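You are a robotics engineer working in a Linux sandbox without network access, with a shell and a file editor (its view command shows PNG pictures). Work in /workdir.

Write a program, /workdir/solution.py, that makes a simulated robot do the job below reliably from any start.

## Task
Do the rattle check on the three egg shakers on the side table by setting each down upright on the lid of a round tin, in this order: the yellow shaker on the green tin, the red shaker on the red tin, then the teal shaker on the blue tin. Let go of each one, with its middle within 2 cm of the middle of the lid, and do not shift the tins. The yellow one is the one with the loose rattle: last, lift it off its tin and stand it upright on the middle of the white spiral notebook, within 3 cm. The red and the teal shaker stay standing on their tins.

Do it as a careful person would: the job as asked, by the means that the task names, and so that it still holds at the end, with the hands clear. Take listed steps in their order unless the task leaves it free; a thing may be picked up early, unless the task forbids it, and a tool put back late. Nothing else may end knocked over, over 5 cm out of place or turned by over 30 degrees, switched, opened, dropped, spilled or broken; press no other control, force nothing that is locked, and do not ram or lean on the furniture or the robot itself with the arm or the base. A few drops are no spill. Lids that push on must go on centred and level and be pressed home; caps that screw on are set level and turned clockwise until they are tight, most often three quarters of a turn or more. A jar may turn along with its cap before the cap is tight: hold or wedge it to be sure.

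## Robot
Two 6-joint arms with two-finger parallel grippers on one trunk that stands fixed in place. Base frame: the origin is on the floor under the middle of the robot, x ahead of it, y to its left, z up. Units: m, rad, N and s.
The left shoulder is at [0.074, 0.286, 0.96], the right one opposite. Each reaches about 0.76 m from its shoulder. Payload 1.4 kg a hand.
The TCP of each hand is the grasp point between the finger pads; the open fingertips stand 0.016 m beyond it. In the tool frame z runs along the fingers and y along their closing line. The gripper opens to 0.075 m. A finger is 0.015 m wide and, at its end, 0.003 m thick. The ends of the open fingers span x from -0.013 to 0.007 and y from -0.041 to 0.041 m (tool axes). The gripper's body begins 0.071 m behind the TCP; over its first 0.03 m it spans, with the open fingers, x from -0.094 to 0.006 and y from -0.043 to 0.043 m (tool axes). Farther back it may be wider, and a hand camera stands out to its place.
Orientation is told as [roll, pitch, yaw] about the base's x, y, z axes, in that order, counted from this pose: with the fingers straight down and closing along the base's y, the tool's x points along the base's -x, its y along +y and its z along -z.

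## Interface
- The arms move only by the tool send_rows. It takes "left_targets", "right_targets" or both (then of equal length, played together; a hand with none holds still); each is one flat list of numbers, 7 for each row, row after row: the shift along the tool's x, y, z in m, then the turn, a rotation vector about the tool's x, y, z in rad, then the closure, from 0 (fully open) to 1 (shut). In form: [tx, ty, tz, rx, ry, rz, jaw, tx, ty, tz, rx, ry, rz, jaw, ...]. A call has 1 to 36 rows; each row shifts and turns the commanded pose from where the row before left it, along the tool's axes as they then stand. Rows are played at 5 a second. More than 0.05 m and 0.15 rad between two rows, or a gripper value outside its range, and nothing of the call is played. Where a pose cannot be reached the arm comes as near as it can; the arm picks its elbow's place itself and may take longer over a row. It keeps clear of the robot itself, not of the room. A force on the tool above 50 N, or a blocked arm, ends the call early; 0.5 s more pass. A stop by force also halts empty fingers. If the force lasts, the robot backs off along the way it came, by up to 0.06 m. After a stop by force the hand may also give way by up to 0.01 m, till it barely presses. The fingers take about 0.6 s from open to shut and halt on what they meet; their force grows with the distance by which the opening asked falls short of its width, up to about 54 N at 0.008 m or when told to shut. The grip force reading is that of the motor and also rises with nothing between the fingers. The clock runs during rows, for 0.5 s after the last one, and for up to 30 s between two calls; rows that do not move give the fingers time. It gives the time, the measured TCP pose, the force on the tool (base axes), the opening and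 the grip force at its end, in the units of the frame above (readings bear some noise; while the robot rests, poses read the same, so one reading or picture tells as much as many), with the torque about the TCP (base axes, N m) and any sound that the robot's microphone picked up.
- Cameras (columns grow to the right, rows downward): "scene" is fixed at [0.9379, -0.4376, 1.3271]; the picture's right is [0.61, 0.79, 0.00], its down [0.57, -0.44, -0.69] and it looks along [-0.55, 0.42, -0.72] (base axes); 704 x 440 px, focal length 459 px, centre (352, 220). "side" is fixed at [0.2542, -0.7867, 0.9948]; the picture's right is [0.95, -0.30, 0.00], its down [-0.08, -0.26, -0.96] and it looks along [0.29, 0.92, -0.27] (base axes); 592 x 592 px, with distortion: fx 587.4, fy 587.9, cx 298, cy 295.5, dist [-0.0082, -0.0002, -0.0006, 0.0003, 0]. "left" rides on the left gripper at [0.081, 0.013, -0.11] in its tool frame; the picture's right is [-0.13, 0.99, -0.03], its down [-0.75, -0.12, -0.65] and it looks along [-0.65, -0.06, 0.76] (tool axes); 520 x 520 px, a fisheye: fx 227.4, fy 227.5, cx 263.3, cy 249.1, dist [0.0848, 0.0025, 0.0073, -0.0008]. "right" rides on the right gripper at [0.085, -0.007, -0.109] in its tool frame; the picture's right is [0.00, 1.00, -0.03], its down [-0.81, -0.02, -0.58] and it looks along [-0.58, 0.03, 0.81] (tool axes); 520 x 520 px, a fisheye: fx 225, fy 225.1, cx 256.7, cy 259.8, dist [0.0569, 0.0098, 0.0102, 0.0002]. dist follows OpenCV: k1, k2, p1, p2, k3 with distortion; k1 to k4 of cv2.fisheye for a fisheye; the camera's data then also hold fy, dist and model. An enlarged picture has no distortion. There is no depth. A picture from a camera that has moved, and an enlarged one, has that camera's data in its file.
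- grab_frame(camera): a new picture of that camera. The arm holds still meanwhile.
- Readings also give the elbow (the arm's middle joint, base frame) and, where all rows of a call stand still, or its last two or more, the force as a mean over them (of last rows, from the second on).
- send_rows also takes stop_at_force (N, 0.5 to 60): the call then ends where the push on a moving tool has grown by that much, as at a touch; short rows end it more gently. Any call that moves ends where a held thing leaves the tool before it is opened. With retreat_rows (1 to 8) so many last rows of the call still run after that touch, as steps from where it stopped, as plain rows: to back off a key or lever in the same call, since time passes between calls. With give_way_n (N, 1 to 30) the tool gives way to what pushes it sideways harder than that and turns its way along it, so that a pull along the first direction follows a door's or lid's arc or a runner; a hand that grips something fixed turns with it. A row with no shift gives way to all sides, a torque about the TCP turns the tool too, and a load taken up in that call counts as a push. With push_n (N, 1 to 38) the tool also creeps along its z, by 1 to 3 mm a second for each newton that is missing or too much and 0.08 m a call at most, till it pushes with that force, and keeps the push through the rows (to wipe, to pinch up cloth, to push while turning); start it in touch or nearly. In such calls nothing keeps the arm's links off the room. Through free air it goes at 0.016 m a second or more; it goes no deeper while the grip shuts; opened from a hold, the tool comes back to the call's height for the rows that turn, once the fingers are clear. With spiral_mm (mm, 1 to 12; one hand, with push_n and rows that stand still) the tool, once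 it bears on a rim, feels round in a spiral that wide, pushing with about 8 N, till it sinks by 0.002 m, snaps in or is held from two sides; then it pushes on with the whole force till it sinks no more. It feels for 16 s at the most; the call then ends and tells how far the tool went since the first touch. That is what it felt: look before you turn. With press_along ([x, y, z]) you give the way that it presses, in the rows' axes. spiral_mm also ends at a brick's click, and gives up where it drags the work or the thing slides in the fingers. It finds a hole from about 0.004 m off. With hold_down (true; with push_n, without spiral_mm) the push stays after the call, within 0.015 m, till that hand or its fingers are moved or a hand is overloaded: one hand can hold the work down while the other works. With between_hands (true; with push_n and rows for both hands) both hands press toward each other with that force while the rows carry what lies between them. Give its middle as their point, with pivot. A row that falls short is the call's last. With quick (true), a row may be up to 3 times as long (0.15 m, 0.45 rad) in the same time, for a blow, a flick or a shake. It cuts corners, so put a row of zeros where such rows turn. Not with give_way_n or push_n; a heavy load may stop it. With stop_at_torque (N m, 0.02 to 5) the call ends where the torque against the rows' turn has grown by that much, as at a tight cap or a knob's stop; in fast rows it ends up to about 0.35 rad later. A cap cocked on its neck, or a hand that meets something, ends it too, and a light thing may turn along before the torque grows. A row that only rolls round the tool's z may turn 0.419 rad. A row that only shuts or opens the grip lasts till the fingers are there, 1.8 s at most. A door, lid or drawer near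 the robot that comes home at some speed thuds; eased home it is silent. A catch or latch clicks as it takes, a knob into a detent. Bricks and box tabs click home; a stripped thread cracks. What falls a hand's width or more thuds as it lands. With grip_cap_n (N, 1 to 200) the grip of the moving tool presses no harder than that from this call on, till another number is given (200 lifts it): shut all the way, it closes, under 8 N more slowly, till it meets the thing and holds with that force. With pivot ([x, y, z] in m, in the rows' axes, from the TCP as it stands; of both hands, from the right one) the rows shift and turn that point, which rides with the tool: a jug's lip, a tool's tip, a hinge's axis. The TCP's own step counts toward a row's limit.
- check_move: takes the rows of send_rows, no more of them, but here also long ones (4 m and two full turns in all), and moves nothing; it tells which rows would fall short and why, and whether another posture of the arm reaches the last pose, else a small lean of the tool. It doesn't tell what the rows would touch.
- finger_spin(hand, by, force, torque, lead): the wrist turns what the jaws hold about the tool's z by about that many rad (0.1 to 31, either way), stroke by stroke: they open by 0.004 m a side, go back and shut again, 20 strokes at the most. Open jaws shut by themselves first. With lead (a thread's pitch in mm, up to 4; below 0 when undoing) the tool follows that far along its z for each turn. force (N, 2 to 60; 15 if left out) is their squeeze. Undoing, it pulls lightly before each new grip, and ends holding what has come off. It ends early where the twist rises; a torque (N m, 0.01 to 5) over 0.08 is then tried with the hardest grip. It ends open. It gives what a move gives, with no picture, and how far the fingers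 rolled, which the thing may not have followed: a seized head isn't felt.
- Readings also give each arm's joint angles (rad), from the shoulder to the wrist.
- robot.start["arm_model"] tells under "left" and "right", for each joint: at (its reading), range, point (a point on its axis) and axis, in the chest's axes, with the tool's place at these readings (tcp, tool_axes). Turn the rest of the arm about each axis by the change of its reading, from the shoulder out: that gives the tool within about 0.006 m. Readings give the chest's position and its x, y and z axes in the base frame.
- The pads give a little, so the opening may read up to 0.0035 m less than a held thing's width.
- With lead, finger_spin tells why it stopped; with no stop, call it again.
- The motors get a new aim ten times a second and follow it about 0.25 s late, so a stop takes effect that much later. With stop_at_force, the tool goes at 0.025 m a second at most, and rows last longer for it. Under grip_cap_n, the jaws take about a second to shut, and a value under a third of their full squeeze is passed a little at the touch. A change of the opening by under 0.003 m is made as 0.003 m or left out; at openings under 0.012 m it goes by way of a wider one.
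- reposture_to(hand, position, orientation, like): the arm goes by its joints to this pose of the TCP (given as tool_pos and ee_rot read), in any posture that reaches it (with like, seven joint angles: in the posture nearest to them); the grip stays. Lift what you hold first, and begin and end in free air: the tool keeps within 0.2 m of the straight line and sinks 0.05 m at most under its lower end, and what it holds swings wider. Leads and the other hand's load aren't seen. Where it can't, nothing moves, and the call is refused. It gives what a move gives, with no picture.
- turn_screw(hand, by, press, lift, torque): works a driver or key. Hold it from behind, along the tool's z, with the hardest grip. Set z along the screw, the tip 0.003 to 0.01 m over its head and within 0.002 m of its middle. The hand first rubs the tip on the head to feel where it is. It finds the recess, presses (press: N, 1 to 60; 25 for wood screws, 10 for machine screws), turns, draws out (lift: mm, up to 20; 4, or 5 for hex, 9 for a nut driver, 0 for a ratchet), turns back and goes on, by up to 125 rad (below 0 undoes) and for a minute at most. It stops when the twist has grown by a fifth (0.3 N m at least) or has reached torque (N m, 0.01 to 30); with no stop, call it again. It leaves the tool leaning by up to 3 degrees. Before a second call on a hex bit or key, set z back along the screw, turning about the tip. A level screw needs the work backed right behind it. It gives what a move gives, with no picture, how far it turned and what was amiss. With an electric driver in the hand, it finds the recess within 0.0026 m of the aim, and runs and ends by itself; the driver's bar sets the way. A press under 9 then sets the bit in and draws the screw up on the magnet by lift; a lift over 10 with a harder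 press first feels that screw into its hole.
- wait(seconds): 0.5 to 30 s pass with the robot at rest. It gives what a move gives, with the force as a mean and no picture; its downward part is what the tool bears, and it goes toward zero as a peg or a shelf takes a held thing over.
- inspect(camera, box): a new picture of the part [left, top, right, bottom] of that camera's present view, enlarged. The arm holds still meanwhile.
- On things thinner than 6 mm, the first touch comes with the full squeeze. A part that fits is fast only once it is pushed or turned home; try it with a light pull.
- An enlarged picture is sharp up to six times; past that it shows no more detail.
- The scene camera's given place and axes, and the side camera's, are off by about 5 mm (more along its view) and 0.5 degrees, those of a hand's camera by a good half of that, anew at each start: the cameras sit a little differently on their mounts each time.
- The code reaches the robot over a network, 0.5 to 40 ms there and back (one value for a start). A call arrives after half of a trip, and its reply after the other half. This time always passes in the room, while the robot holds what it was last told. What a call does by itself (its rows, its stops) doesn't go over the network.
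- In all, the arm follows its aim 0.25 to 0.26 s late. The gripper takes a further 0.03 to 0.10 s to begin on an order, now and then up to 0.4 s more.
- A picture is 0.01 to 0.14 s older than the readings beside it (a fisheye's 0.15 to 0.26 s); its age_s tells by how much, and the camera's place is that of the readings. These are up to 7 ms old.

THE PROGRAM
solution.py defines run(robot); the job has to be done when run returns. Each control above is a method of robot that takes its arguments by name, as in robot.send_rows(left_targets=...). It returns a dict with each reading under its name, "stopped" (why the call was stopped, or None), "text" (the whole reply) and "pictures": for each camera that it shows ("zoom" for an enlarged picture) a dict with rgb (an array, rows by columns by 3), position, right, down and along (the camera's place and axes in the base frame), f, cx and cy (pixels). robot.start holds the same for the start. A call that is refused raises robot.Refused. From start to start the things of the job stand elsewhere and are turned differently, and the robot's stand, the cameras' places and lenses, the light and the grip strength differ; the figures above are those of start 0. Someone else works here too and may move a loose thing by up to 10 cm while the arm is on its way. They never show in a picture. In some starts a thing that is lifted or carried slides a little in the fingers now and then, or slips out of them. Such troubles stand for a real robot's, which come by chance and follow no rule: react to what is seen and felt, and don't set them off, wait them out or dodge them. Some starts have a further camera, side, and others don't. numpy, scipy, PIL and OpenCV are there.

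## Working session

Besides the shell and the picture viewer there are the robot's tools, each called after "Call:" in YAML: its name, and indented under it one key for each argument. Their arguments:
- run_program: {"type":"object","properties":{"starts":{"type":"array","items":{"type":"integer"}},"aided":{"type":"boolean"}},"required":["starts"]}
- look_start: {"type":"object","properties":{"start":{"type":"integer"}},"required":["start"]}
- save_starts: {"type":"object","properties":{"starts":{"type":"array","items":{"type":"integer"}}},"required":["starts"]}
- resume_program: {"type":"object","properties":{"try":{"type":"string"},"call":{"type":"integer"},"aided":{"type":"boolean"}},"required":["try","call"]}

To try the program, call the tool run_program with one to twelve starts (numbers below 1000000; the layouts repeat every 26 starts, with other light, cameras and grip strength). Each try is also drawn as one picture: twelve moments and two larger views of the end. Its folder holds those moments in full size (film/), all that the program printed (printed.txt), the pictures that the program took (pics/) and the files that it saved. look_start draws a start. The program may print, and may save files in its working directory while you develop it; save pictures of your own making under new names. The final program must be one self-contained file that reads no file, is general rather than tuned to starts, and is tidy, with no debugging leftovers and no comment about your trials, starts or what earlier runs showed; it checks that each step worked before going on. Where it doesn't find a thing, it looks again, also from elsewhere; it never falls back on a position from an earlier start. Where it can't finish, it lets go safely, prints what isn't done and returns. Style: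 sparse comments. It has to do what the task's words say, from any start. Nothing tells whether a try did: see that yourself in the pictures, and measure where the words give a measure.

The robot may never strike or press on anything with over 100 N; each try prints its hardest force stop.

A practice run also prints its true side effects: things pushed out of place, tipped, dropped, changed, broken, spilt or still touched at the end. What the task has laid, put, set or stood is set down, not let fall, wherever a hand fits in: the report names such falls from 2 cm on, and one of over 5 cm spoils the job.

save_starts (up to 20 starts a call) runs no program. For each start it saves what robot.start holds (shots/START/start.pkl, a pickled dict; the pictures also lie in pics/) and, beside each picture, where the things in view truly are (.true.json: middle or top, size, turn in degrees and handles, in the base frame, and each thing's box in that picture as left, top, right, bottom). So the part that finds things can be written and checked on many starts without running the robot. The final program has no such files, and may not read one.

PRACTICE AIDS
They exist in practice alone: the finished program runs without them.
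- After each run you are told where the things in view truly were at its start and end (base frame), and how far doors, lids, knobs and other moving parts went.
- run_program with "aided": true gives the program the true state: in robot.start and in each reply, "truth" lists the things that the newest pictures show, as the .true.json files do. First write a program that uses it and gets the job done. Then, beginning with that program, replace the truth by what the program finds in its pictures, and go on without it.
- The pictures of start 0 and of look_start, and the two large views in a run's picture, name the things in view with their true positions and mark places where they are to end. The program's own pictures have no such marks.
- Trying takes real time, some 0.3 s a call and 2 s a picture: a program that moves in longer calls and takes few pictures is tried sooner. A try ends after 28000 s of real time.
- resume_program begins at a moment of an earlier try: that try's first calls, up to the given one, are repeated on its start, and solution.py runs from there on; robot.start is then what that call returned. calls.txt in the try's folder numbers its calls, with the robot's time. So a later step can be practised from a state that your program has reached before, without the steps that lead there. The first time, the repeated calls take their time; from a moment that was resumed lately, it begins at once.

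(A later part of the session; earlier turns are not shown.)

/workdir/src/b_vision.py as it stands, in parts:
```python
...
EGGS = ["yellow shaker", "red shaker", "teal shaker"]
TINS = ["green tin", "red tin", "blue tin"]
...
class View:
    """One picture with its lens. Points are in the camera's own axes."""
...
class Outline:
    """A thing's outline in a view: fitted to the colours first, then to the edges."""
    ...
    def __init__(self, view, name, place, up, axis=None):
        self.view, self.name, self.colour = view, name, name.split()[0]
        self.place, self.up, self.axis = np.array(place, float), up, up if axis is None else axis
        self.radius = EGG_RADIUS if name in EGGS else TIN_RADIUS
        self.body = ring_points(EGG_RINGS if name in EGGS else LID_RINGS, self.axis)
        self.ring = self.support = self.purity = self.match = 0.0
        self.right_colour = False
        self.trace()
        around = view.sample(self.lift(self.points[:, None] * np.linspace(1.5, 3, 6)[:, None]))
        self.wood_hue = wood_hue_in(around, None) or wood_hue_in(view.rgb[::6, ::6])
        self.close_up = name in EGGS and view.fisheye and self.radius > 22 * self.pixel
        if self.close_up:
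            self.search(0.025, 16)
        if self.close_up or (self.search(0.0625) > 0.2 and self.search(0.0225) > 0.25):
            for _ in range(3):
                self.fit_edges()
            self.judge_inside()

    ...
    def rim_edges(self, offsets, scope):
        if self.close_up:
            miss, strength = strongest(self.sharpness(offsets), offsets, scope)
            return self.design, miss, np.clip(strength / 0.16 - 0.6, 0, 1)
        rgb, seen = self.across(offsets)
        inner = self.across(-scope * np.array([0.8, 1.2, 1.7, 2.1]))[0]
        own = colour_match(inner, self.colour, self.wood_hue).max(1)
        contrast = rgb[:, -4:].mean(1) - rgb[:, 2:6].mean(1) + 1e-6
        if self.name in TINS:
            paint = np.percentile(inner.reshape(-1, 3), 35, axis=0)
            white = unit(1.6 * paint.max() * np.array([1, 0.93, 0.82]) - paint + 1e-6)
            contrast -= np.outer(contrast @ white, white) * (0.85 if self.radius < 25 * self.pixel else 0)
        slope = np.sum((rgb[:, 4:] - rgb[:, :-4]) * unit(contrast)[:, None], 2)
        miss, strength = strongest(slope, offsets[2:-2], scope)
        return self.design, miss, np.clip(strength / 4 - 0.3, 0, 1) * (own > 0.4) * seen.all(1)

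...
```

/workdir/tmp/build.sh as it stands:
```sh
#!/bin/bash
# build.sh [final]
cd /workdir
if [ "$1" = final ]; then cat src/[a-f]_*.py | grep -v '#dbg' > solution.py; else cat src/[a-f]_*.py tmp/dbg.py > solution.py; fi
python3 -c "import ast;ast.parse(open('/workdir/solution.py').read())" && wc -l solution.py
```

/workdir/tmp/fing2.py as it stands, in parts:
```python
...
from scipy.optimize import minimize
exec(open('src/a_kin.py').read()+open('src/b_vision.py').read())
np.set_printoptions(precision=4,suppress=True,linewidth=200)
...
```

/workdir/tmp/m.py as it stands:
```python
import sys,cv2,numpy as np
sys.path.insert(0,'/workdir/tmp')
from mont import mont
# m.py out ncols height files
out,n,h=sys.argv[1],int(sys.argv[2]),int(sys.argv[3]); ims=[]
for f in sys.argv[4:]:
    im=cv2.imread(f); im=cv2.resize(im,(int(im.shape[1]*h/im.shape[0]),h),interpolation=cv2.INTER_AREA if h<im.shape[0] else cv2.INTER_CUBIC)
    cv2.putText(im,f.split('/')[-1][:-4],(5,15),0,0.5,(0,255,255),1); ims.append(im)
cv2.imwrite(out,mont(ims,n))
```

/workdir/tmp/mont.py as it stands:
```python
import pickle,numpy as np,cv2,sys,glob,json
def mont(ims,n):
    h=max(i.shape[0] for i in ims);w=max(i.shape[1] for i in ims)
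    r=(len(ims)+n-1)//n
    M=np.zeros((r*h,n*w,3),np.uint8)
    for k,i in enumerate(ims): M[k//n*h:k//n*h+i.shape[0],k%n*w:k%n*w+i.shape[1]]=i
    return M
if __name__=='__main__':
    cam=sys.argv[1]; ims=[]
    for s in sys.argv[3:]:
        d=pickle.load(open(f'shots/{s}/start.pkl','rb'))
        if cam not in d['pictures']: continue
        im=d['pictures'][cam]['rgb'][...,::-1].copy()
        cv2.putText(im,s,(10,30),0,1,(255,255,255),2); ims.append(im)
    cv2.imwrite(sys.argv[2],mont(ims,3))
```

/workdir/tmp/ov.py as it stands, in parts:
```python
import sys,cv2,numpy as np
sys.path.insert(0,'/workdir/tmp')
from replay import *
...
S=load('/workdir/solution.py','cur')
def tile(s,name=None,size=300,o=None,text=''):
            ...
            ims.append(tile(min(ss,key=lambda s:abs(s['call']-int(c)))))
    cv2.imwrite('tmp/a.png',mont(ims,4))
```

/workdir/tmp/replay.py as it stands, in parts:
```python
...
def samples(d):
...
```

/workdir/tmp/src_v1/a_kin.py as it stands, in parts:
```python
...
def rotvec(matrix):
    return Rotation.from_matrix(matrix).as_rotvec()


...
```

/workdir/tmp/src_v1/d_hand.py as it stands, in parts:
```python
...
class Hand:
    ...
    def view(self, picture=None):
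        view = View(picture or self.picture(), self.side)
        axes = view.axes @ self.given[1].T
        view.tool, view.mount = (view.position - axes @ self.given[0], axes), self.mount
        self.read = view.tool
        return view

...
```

```bash
cd /workdir && cat > tmp/probe3.py <<'E'
import numpy as np
from scipy.spatial.transform import Rotation
np.set_printoptions(precision=1,suppress=True,linewidth=200)
D=np.diag([-1.,1,-1])
def pose(r,s): return np.array(r[s+'_tool_pos']),Rotation.from_euler('xyz',r[s+'_ee_rot']).as_matrix()@D
def run(robot):
    r=robot.grab_frame(camera='scene')
    w=robot.wait(seconds=0.5)
    s='left' if w['left_gripper_width']<0.06 else 'right'
    p0,R=pose(w,s)
    def show(tag,r):
        p,Q=pose(r,s)
        print(tag,r['time'],'d',(p-p0)*1000,'rot',np.degrees(Rotation.from_matrix(Q@R.T).as_rotvec()),'F',r[s+'_wrist_force'],r['stopped'],[l for l in r['text'].split('\n') if not l.startswith(('left_','right_','chest','time'))])
        T=robot.grab_frame(camera=s)['truth']
        print('    ',[(t['name'][:4],t['centre'],t['tilt']) for t in T if 'size' in t and np.linalg.norm(t['centre']-p)<0.065])
    show('0',w)
    show('push',robot.send_rows(**{s+'_targets':[0,0,0,0,0,0,1]*6},push_n=1.5,press_along=[float(x) for x in -R[2]]))
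    show('still',robot.send_rows(**{s+'_targets':[0,0,0,0,0,0,1]*2}))
    show('open',robot.send_rows(**{s+'_targets':[0,0,0,0,0,0,0]*4}))
    show('up',robot.send_rows(**{s+'_targets':[*(float(x) for x in 0.01*R[2]),0,0,0,0]*4}))
E
cp tmp/probe3.py solution.py
```

```text
(no output)
```

Call:
resume_program:
  try: "009_start11"
  call: 19
  aided: true

```text
start 11: the program ran to its end; ended at 31 s after 11 calls; force stops 0; side effects: the hand isn't clear of shaker yellow; picture: runs/010_start11/film.png
truly, at the start (base frame, m): egg shaker middle [0.493, -0.092, 0.642], turned -46.0 degrees; flux tin middle [0.557, 0.008, 0.624], turned -61.0 degrees; egg shaker middle [0.561, -0.165, 0.642], turned -33.0 degrees; tip cleaner tin middle [0.679, -0.098, 0.624], turned -26.0 degrees; egg shaker middle [0.542, 0.202, 0.642], turned -44.0 degrees; fader grease tin middle [0.645, 0.105, 0.624], turned -29.0 degrees; spiral notebook middle [0.397, 0.068, 0.619], turned -42.0 degrees; booth microphone plug middle [0.702, -0.229, 0.64], turned -13.0 degrees
truly, at the end (base frame, m): egg shaker middle [0.56, 0.007, 0.665], turned -35.0 degrees; flux tin middle [0.557, 0.008, 0.624], turned -61.0 degrees; egg shaker middle [0.561, -0.165, 0.642], turned -33.0 degrees; tip cleaner tin middle [0.679, -0.098, 0.624], turned -26.0 degrees; egg shaker middle [0.542, 0.202, 0.642], turned -44.0 degrees; fader grease tin middle [0.645, 0.105, 0.624], turned -29.0 degrees; spiral notebook middle [0.397, 0.068, 0.619], turned -42.0 degrees; booth microphone plug middle [0.702, -0.229, 0.64], turned -13.0 degrees; earbud case middle [0.866, -0.112, 0.62], turned -44.0 degrees
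0 25.5 d [0. 0. 0.] rot [0. 0. 0.] F [0.8, -1.1, -0.3] None []
     [('egg ', [0.558, 0.007, 0.673], 1), ('flux', [0.557, 0.008, 0.624], 0)]
push 27.2 d [ 1.2  0.  -8.2] rot [-0.2 -0.3  0.1] F [-6.3, 3.5, 3.1] None ["left joints allow a turn about the tool's z of: [1.92, -2.094]"]
     [('egg ', [0.56, 0.007, 0.665], 1), ('flux', [0.557, 0.008, 0.624], 0)]
still 28.2 d [ 1.2  0.  -8.2] rot [-0.2 -0.3  0.1] F [-5.9, 4.4, 3.4] None ["left joints allow a turn about the tool's z of: [1.92, -2.094]"]
     [('egg ', [0.56, 0.007, 0.665], 1), ('flux', [0.557, 0.008, 0.624], 0)]
open 29.7 d [ 1.2  0.  -9.9] rot [-0.2 -0.2  0.1] F [-5.0, 1.6, 2.9] None ["left joints allow a turn about the tool's z of: [1.92, -2.094]"]
     [('egg ', [0.56, 0.007, 0.665], 0), ('flux', [0.557, 0.008, 0.624], 0)]
up 31.1 d [ 1.6  0.4 18.5] rot [-0.2 -0.2  0.1] F [4.2, -2.8, -3.5] None ["left joints allow a turn about the tool's z of: [1.92, -2.094]"]
     [('egg ', [0.56, 0.007, 0.665], 0)]
```

Call:
resume_program:
  try: "009_start12"
  call: 54
  aided: true

```text
start 12: the program ran to its end; ended at 64 s after 11 calls; force stops 0; side effects: the hand isn't clear of shaker red; picture: runs/011_start12/film.png
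truly, at the start (base frame, m): egg shaker middle [0.461, -0.094, 0.653], turned -77.0 degrees; flux tin middle [0.545, 0.001, 0.635], turned -62.0 degrees; egg shaker middle [0.6, -0.204, 0.653], turned 103.0 degrees; tip cleaner tin middle [0.686, 0.017, 0.635], turned -151.0 degrees; egg shaker middle [0.563, 0.195, 0.653], turned 95.0 degrees; fader grease tin middle [0.658, 0.091, 0.635], turned -35.0 degrees; spiral notebook middle [0.391, 0.089, 0.63], turned -51.0 degrees
truly, at the end (base frame, m): egg shaker middle [0.551, 0.005, 0.677], turned -69.0 degrees; flux tin middle [0.545, 0.001, 0.635], turned -62.0 degrees; egg shaker middle [0.683, 0.022, 0.677], turned 121.0 degrees; tip cleaner tin middle [0.687, 0.017, 0.635], turned -151.0 degrees; egg shaker middle [0.563, 0.195, 0.653], turned 95.0 degrees; fader grease tin middle [0.658, 0.091, 0.635], turned -35.0 degrees; spiral notebook middle [0.391, 0.089, 0.63], turned -51.0 degrees; earbud case middle [0.855, -0.154, 0.63], turned -51.0 degrees; booth microphone plug latch middle [0.669, -0.378, 0.646], turned to -0.0 degrees (shut 0.0, open 11.0); booth microphone plug middle [0.664, -0.385, 0.633], turned -27.0 degrees
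truly, parts that move: booth microphone plug latch turns from 0 (shut) to 11 (open) degrees: -0 at the start, -0 to -0 on the way, -0 at the end
0 57.8 d [0. 0. 0.] rot [0. 0. 0.] F [-7.5, -4.8, 3.0] None []
     [('egg ', [0.675, 0.017, 0.692], 8), ('tip ', [0.686, 0.017, 0.635], 0)]
push 59.6 d [  3.    2.1 -11.2] rot [ 0.2 -0.7 -0.1] F [-10.5, -5.4, 5.2] None ["right joints allow a turn about the tool's z of: [2.094, -2.094]"]
     [('egg ', [0.678, 0.02, 0.678], 9), ('tip ', [0.686, 0.017, 0.635], 0)]
still 60.6 d [  3.1   2.1 -10.9] rot [ 0.3 -0.8 -0.1] F [-7.6, -3.5, 5.0] None ["right joints allow a turn about the tool's z of: [2.094, -2.094]"]
     [('egg ', [0.678, 0.02, 0.678], 9), ('tip ', [0.686, 0.017, 0.635], 0)]
open 62.2 d [  3.1   2.2 -11. ] rot [ 0.3 -0.7 -0. ] F [-5.7, -3.5, 3.5] None ["right joints allow a turn about the tool's z of: [2.094, -2.094]"]
     [('egg ', [0.683, 0.022, 0.677], 0), ('tip ', [0.687, 0.017, 0.635], 0)]
up 63.6 d [-2.9 -0.1 11.4] rot [-0.3  0.6  0.3] F [-4.1, -2.6, 1.0] None ["right joints allow a turn about the tool's z of: [2.094, -2.094]"]
     [('egg ', [0.683, 0.022, 0.677], 0), ('tip ', [0.687, 0.017, 0.635], 0)]
```

```bash
cd /workdir && tmp/build.sh && cat > tmp/ev7.py <<'E'
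import sys,glob,cv2,numpy as np
sys.path.insert(0,'/workdir/tmp')
from ov import *
np.set_printoptions(precision=1)
ims=[]
for a in sys.argv[1:]:
    d,cs=a.split(':');ss=samples('runs/'+d)
    for c in cs.split(','):
        s=min(ss,key=lambda s:abs(s['call']-int(c)))
        n=S.TINS[S.EGGS.index(s['held'])];seed=s['things'][n][0]
        o=S.Outline(S.View(s['pic'],s['side']),n,seed,s['up'])
        ims.append(tile(s,n,320,o,str(o.frame@(o.place-seed)*1000)))
cv2.imwrite('tmp/a.png',mont(ims,4))
E
python3 tmp/ev7.py 009_start12:52,56,60 009_start19:52,54,58 009_start15:42,44,70,72 009_start10:48,84
```

```text
1347 solution.py
```

View /workdir/tmp/a.png

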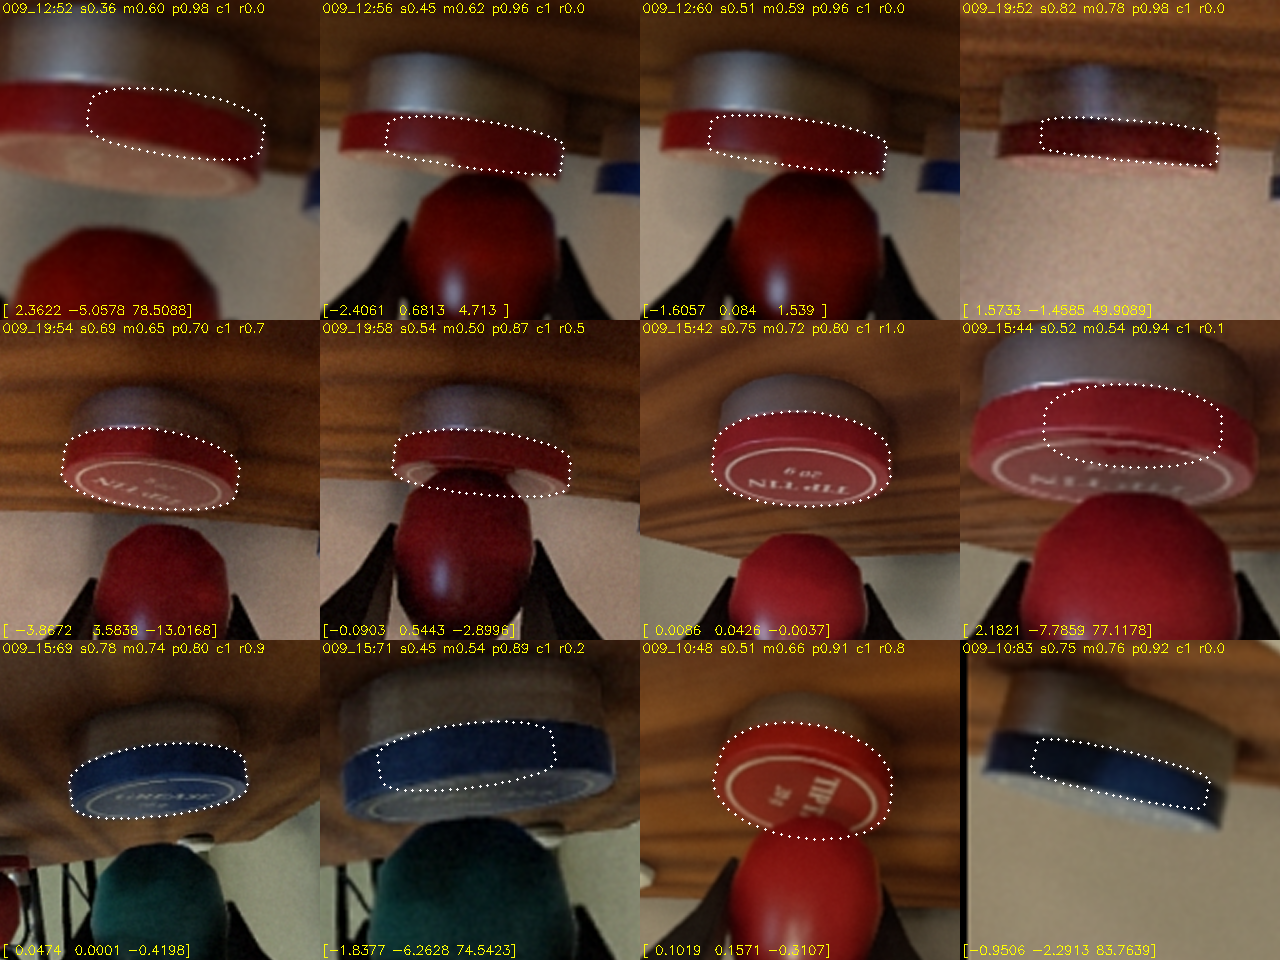

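```bash
cd /workdir && python3 - <<'E'
p='src/b_vision.py';s=open(p).read()
s=s.replace("self.close_up = name in EGGS and view.fisheye and self.radius > 22 * self.pixel","self.close_up = view.fisheye and self.far < 0.225\n        self.elevation = -up @ self.frame[2]")
s=s.replace('''        if self.close_up:
            own += 0.5 * (1 - own) * np.clip((36 - rgb.max(2)) / 16, 0, 1)
''','''        if self.close_up:
            own += 0.5 * (1 - own) * np.clip((36 - rgb.max(2)) / 16, 0, 1)
        if self.name in TINS and self.elevation < 0.4:
            own[self.normals[:, 1] > 0.6] = 0  # seen so flat, a lid mirrors the room
''')
s=s.replace('''        if self.name in TINS:
            return self.support > 0.35 and self.match > 0.38 and self.purity > 0.4
''','''        if self.name in TINS and self.close_up:
            return self.elevation > 0.15 and self.support + self.match / 2 > 0.58 and self.match > 0.25
        if self.name in TINS:
            return self.elevation > 0.35 and self.support > 0.35 and self.match > 0.38 and self.purity > 0.4
''')
open(p,'w').write(s)
E
tmp/build.sh; cat > tmp/ev8.py <<'E'
import sys,glob,cv2,numpy as np
sys.path.insert(0,'/workdir/tmp')
from ov import *
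R=[]
for d in sorted(sum([glob.glob('runs/'+a+'*') for a in sys.argv[1:]],[])):
    for s in samples(d):
        if not s['held']: continue
        name=S.TINS[S.EGGS.index(s['held'])];seed=s['things'][name][0]
        if np.linalg.norm(seed-s['things'][s['held']][0])>0.075: continue
        o=S.Outline(S.View(s['pic'],s['side']),name,seed,s['up'])
        R.append((o,o.frame@(o.place-seed)*1000,s,name))
np.set_printoptions(precision=1,suppress=True,linewidth=200)
E=np.array([r[1] for r in R]);print(len(R),'median',np.median(E,0),'mad',np.median(abs(E),0),'p95',np.percentile(abs(E),95,axis=0))
for k in('support','match','purity','elevation'): print(k,(100*np.percentile([getattr(r[0],k) for r in R],[0,2,10,50,90])))
print('likely',np.mean([r[0].likely for r in R]),'clear',np.mean([r[0].clear for r in R]))
A=sorted(R,key=lambda r:r[0].support+r[0].match/2)[:20:2]+sorted(R,key=lambda r:-np.linalg.norm(r[1]*[1,1,.3]))[:20:2]
cv2.imwrite('tmp/a.png',mont([tile(s,n,280,o,str(e)+' e%.2f'%o.elevation) for o,e,s,n in A],5))
E
python3 tmp/ev8.py 008 009
```

```text
1352 solution.py
226 median [ 0.   0.1 -0.3] mad [0.1 0.1 0.6] p95 [1.8 2.1 4.8]
support [10.9 37.2 47.5 56.5 69.4]
match [-10.8   0.   42.2  52.9  70.4]
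purity [ 0.  39.6 58.2 80.  97.4]
elevation [ 6.3  7.1 19.5 46.  59.3]
likely 0.9026548672566371 clear 0.336283185840708
```

View /workdir/tmp/a.png

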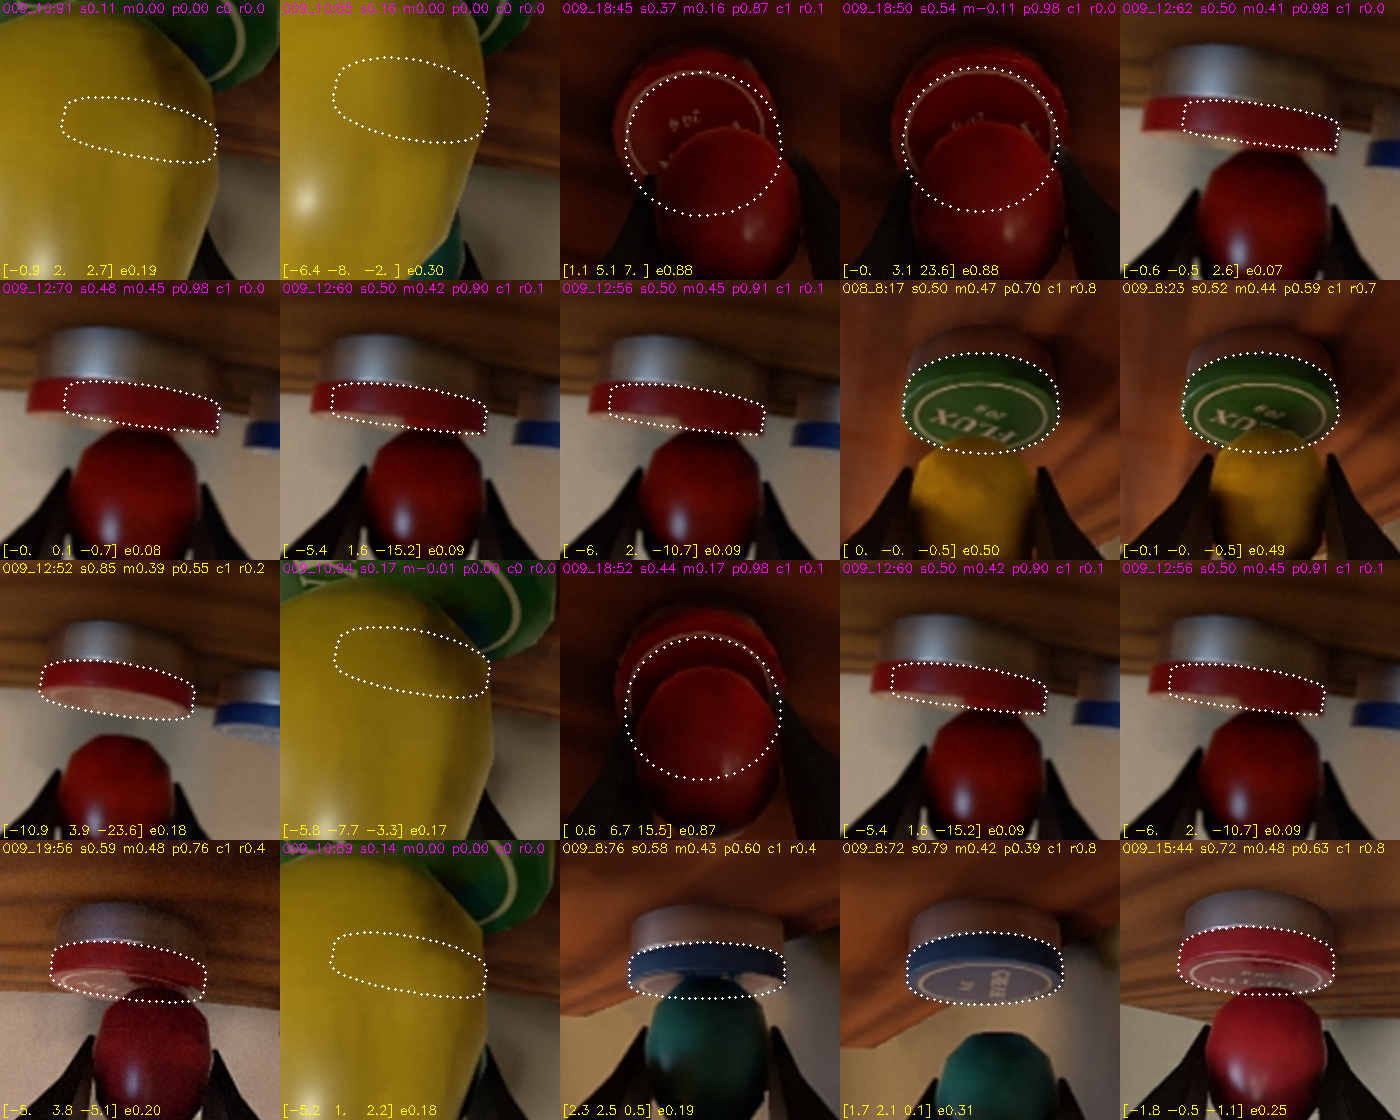

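```bash
cd /workdir && cat > tmp/slip.py <<'E'
import sys,glob,re,numpy as np
np.set_printoptions(precision=1,suppress=True)
n=0
for d in sorted(sum([glob.glob('runs/'+a+'*') for a in sys.argv[1:]],[])):
    prev=None
    for l in open(d+'/notes.txt'):
        if l.startswith('PLAN'): prev=None
        m=re.match(r'   held \S+ \S+ \[(.*?)\] (\S+)',l)
        if m:
            p=np.array(m[1].split(),float);w=float(m[2])*1000
            if prev is None: n+=1
            elif np.linalg.norm(p-prev[0])>3 or abs(w-prev[1])>0.4: print(d,prev,p,w)
            prev=p,w
print(n,'carries')
E
python3 tmp/slip.py 006 007 008 009; grep -h "PLAN" runs/009*/notes.txt | sed 's/Goal.*))//' | awk '{print $2,$4,$6,$8,$11}' | sort -k3 -n -r | head -14
```

```text
runs/007_start0 (array([-7.7, -4.2, 26.5]), 45.199999999999996) [-11.5  -4.   29.6] 45.199999999999996
runs/007_start0 (array([-11.5,  -4. ,  29.6]), 45.199999999999996) [-8.7 -4.4 20.8] 45.199999999999996
runs/007_start0 (array([-8.7, -4.4, 20.8]), 45.199999999999996) [-11.4  -5.8  26.1] 45.199999999999996
runs/007_start0 (array([-11.4,  -5.8,  26.1]), 45.199999999999996) [-11.6  -2.7  38.4] 45.199999999999996
runs/008_start8 (array([-4.4,  0.1,  1.1]), 40.300000000000004) [-2.3  0.3 -1.6] 40.300000000000004
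runs/009_start10 (array([-2.1,  0.3,  3.3]), 43.6) [ 5.9 -0.2 -0.7] 43.6
runs/009_start10 (array([ 5.9, -0.2, -0.7]), 43.6) [-7.3  3.2 -2.7] 43.6
runs/009_start10 (array([-7.3,  3.2, -2.7]), 43.6) [10.3  7.6  4.4] 43.6
runs/009_start13 (array([-2.3,  1.2, -1.2]), 45.8) [-0.2 -0.2 -4.4] 45.8
runs/009_start13 (array([-0.2, -0.2, -4.4]), 45.8) [-2.2  1.1 -1.4] 45.8
runs/009_start13 (array([-2.2,  1.1, -1.4]), 45.8) [-0.5 -0.2 -4.2] 45.8
runs/009_start14 (array([-3.3,  0.5, -0.8]), 41.5) [-0.9 -0.9 -4.4] 41.5
runs/009_start14 (array([-0.9, -0.9, -4.4]), 41.5) [-2.9  0.5 -1.3] 41.5
runs/009_start16 (array([-2.2, -0.2, -0.3]), 39.4) [ 2.1 -0.  -3. ] 39.4
runs/009_start17 (array([-4. ,  1.3,  2.5]), 40.800000000000004) [-6.2  0.4  6.4] 40.800000000000004
82 carries
red right 7.7 42 48
teal right 7.3 46 52
red right 5.6 50 56
teal left 5.5 50 53
red left 5.0 2 2
teal left 3.9 50 53
red right 3.4 50 53
red right 2.2 50 53
teal left 1.7 48 48
red right 1.3 48 51
teal right 1.1 40 43
teal left 0.8 40 40
red right 0.8 48 51
yellow left 0.6 36 36
```

```bash
cd /workdir && awk '/PLAN teal/{f=1} f' runs/009_start10/notes.txt | sed -n 14,44p | cut -c1-190; python3 tmp/m.py tmp/a.png 4 400 $(ls runs/009_start10/pics/*_right.png | sort | awk -F'/' '{n=substr($4,1,3)+0; if(n>=98&&n<=122)print}' | head -8)
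```

```text
   take lack [ 7.2 -2.7  9.4] deg [-0.5  0.7 -0.2]
   misfit right blue tin 55 False False
  [75 t75.4] look ts z31 arm [23.8 -5.8  7.6  0.1  4.  -0.7] dh-3.8 sc 1.013 1.040 | egg [0.564, 0.111, 0.622] tilt 0 up 0.5
   take lack [-1.4 -2.8  0.8] deg [-0.9  1.2 -0.1]
   misfit right blue tin 43 False False
  [77 t76.5] look ts z32 arm [24.6 -4.4  6.4  0.1  3.9 -0.7] dh-3.7 sc 1.013 1.040 | egg [0.564, 0.111, 0.622] tilt 0 up 0.5
   take lack [-0.  -2.7  0.5] deg [-1.1  1.5  0.1]
   misfit right blue tin 39 False False
  [79 t77.5] look ts? z32 arm [24.9 -2.7  5.6  0.1  3.8 -0.7] dh-3.7 sc 1.013 1.040 | egg [0.564, 0.111, 0.622] tilt 0 up 0.5
   take lack [ 0.  -2.6  0.2] deg [-1.2  1.5  0.1]
   misfit right blue tin 38 False False
  [81 t78.6] look ts z31 arm [25.2 -2.4  5.5  0.1  3.8 -0.7] dh-3.7 sc 1.013 1.040 | egg [0.564, 0.111, 0.622] tilt 0 up 0.5
   take lack [-0.1 -0.6  0.1] deg [-1.2  1.5  0.3]
   misfit right blue tin 33 False False
   held 0.65 0.35 [0.3 0.4 1.8] 0.0436
  [83 t82.2] look  z31 arm [25.2 -2.4  5.5  0.1  3.8 -0.7] dh-3.7 sc 1.013 1.040 | egg [0.563, 0.112, 0.622] tilt 0 up 0.5 est-true [-3.1  6.  -3.4] esttilt 0
   route 1.9 [array([0.559, 0.117, 0.075]), array([ 0.687, -0.011,  0.075]), array([ 0.687, -0.011,  0.071])]
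   held 0.33 0.1 [-2.1  0.3  3.3] 0.0436
  [85 t86.1] look  z74 arm [25.2 -2.4  5.5  0.1  3.8 -0.7] dh-3.7 sc 1.013 1.040 | egg [0.68, -0.009, 0.663] tilt 6 up 41.5 est-true [ 9.1  0.  -0.6] esttilt 6
  [87 t86.1] all rs?,ys,rt,bt,gt?,nn z74 arm [25.1 -2.4  5.3  0.   3.8 -0.7] dh-3.6 sc 1.013 1.040 | egg [0.68, -0.009, 0.663] tilt 6 up 41.5 est-true [ 8.9 -0.  -0.4] esttilt 6
   lower lack [ -1.1  -1.7 -21.1] deg [ 0.1  0.2 -0.4]
   held 0.17 -0.03 [ 5.9 -0.2 -0.7] 0.0436
  [89 t88.4] look rs? z57 arm [27.   3.8  4.6  0.6  3.6 -0.1] dh-3.5 sc 1.014 1.041 | egg [0.677, -0.01, 0.646] tilt 6 up 24.5 est-true [ 7.5  4.  -0.8] esttilt 6
   lower lack [ 2.8 -5.2 -3.6] deg [-0.3  0.3  0.6]
   misfit right red tin 226 False False
   held 0.15 -0.03 [-7.3  3.2 -2.7] 0.0436
  [91 t89.6] look  z58 arm [27.   3.8  4.6  0.6  3.6 -0.1] dh-3.5 sc 1.014 1.041 | egg [0.679, -0.013, 0.647] tilt 6 up 25.5 est-true [ 8.1  3.8 -0.7] esttilt 6
   lower lack [ 0.2 -2.  -4.8] deg [-0.3  0.3  0.8]
   feel gap 4.8 asked 5.8 sunk 1.4
   feel gap 4.8 asked 7.3 sunk 1.9
   held 0.2 -0.01 [10.3  7.6  4.4] 0.0436
```

View /workdir/tmp/a.png

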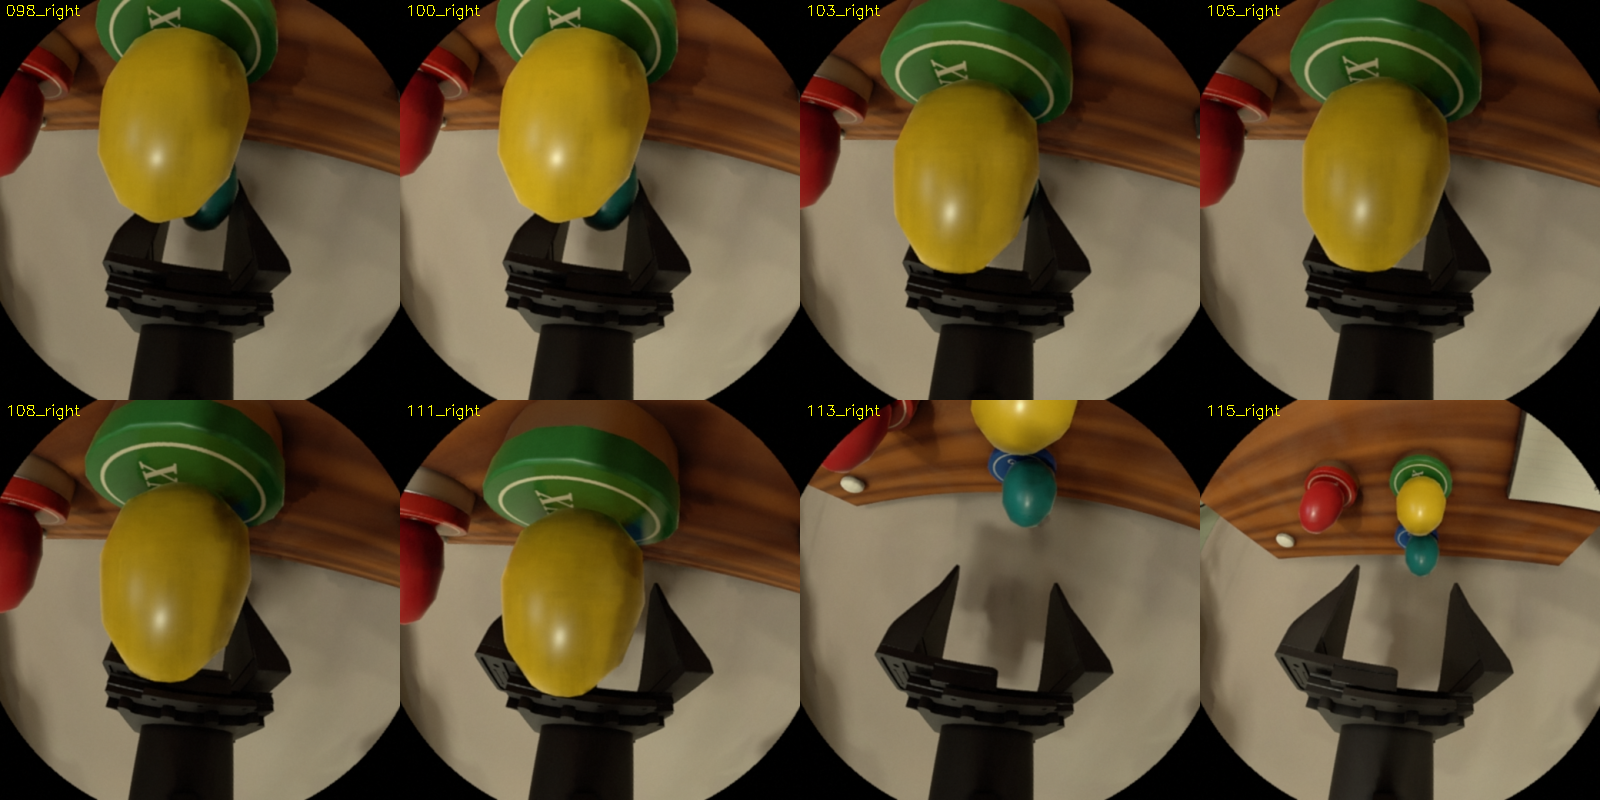

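```bash
cd /workdir && cat > tmp/arm.py <<'E'
import sys,glob,numpy as np
sys.path.insert(0,'/workdir/tmp')
from ov import *
np.set_printoptions(precision=1,suppress=True,linewidth=200)
X=[]
for d in sorted(sum([glob.glob('runs/'+a+'*') for a in sys.argv[1:]],[])):
    prev=None
    for s in samples(d):
        if bool(s['held'])!=bool(prev and prev['held']) and prev:
            q=s if s['held'] else prev
            eye,ax=q['cam'];R=ax@q['mount'][1].T;tcp=eye-R@q['mount'][0]
            egg=eye+ax@q['things'][q['held']][0]*q['scale'][0]
            T=[t for t in q['truth'] if t['name']=='egg shaker' and 'size' in t];t=min(T,key=lambda t:np.linalg.norm(t['centre']-egg))
            err=egg-t['centre']
            if np.linalg.norm(err)<0.02:
                p,Q=q['tool'];X.append(np.r_[(tcp-err-p)@Q*1000,np.degrees(S.rotvec(Q.T@R)),(tcp-err-p)*1000,100*(q['scale'][0]*0.056/t['size'][2]-1),q['width']*1000-t['size'][2]/.056*44,err*1000])
                if 'v' in sys.argv: print(d[5:],q['side'][0],X[-1])
        prev=s
X=np.array(X);print(len(X),'\nmean',X.mean(0),'\nstd ',X.std(0));np.set_printoptions(precision=2);print(np.corrcoef(X[:,:6].T))
E
python3 tmp/arm.py 008 009; python3 tmp/arm.py 009_start1[0459] v | head -32 | cut -c1-90
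```

```text
145 
mean [ 2.1 -1.5 -0.1 -0.   1.  -0.4  1.3 -1.3 -1.5 -2.2 -1.3 -4.   1.  -0.9] 
std  [7.5 6.5 5.1 1.  2.5 1.8 5.3 6.1 7.7 0.9 0.3 3.4 3.6 3. ]
[[ 1.   -0.09  0.45  0.05  0.81  0.1 ]
 [-0.09  1.   -0.13 -0.07 -0.05  0.16]
 [ 0.45 -0.13  1.    0.01  0.8   0.15]
 [ 0.05 -0.07  0.01  1.    0.04  0.05]
 [ 0.81 -0.05  0.8   0.04  1.    0.11]
 [ 0.1   0.16  0.15  0.05  0.11  1.  ]]
009_start10 r [  4.6 -11.4   9.    0.2   5.   -1.2   5.5 -10.1 -10.   -1.9  -1.2  -4.2   1
009_start10 r [ 16.3  -6.7   6.2  -0.8   4.8  -1.1  -5.6  -9.7 -14.9  -1.6  -1.2  -1.6   3
009_start10 r [ 5.6 -5.8  8.  -0.6  5.5 -0.9  2.1 -5.6 -9.6 -1.  -1.2 -3.1  2.5 -2.7]
009_start10 r [ 30.2   4.4  -1.1  -0.9   6.1  -0.2 -23.1  -1.4 -19.9  -0.7  -1.2   1.2   6
009_start10 r [ 23.3  -9.    2.2   0.1   3.8  -0.7  -4.2 -14.8 -19.8  -0.5  -1.2  -3.1   6
009_start10 r [ 32.    3.7  -5.3   0.6   3.6  -0.1 -20.8  -5.2 -24.6  -0.4  -1.2  10.    4
009_start10 r [ 16.9  -5.6   4.5   0.6   4.2   0.1  -7.1  -9.5 -14.   -0.6  -0.9  -1.4   4
009_start10 r [ 12.9 -18.8   3.7   1.1   5.   -0.5   6.  -19.3 -11.2  -0.5  -0.9  -6.5   6
009_start14 l [ 11.2  19.    8.2   1.8   6.3   1.4   8.7  17.4 -13.1  -3.   -1.4 -12.3  -5
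009_start14 l [ 13.2   7.5   6.3   1.9   6.2   1.3  -1.4  10.1 -12.9  -2.5  -1.4 -11.   -4
009_start14 r [-1.2 -3.3 -1.7 -0.3 -0.1 -0.3  0.4 -3.2  2.1 -2.3 -1.7 -9.9 -5.9  1.6]
009_start14 r [-0.3 -0.6 -0.9 -0.7 -0.1 -0.1 -0.  -0.7  0.9 -2.9 -1.7 -8.9 -4.7  1.8]
009_start14 l [  8.2   9.3  13.1  -0.5   5.7   3.5   4.1   9.  -15.   -2.7  -1.4  -8.6  -4
009_start14 l [ 27.4   0.1  -1.8   1.3   6.3   1.4 -17.7   3.8 -20.6  -2.5  -1.4  -4.2  -8
009_start14 l [ 11.9  14.4   8.7   1.5   5.8   1.    4.8  13.8 -14.5  -2.3  -1.4  -8.   -2
009_start14 l [ 12.2  17.1   4.9   1.    5.8   1.    6.2  16.8 -12.   -2.4  -1.4 -10.3  -5
009_start15 r [-2.7  0.3 -4.  -0.  -0.2 -0.2 -0.4  0.3  4.8 -1.9 -1.2 -3.  -2.4 -1.2]
009_start15 r [-2.  -2.2 -2.3 -0.1 -0.6  0.3  1.  -1.9  3.1 -2.2 -1.2 -3.8 -3.2 -1.9]
009_start15 r [-3.  -0.5 -4.8 -0.9 -1.   0.1 -1.6 -0.5  5.5 -1.6 -1.2 -3.9 -4.8 -3. ]
009_start15 r [-2.2  0.7 -5.4  0.3 -0.8  1.  -2.9  0.1  5.1 -1.5 -1.2  0.8 -0.3 -3.9]
009_start15 l [ 2.4  4.2 -1.7  0.8  0.4 -1.1 -1.3  4.9 -0.7 -1.2 -1.2 -2.1  2.8 -3. ]
009_start15 l [ 5.7  4.3 -4.4  1.9  0.2 -1.1 -1.6  7.9 -2.2 -1.2 -1.2  0.4 -2.1 -4.2]
009_start15 r [-1.6  0.2 -3.4  0.2 -0.5  0.  -1.  -0.1  3.6 -1.5 -1.2 -1.9 -1.6 -3.1]
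009_start15 r [-0.6 -1.6 -3.8 -0.  -0.9  0.6 -0.5 -2.5  3.3 -1.5 -1.2 -4.   0.8 -0.5]
009_start19 l [ 0.4  5.6  2.5  0.3  0.3  0.6  4.3  3.6 -2.4 -2.  -1.4 -5.3  0.3  3.5]
009_start19 l [-1.6  2.9  0.8  0.4 -0.7  0.3  2.8  1.9  0.1 -2.3 -1.4 -5.2 -0.   0.7]
009_start19 r [  8.6  -7.5   8.2  -1.    1.    0.3   3.5  -6.8 -11.8  -1.8  -0.8  -6.9  -6
009_start19 r [ 17.2  -9.9  -6.   -0.5   2.6   2.4  -6.1 -16.5 -10.9  -1.4  -0.8  -5.6   4
009_start19 l [-0.5  0.8 -0.8 -0.3  0.7  0.7  0.2  0.8  0.9 -1.  -0.9 -6.   1.5  1.5]
009_start19 l [-0.9  2.7  0.4  0.6  0.9  1.2  0.1  2.9  0.3 -1.2 -0.9 -2.   0.7 -0.7]
009_start19 l [-1.4  1.3  0.3 -1.2  0.7  0.7  1.7  0.8  0.5 -1.7 -1.1 -3.  -1.   0.6]
009_start19 l [-0.6  4.3 -0.  -1.4  0.5  0.8  2.2  3.7  0.3 -1.7 -1.1 -4.1 -3.8  0.5]
```

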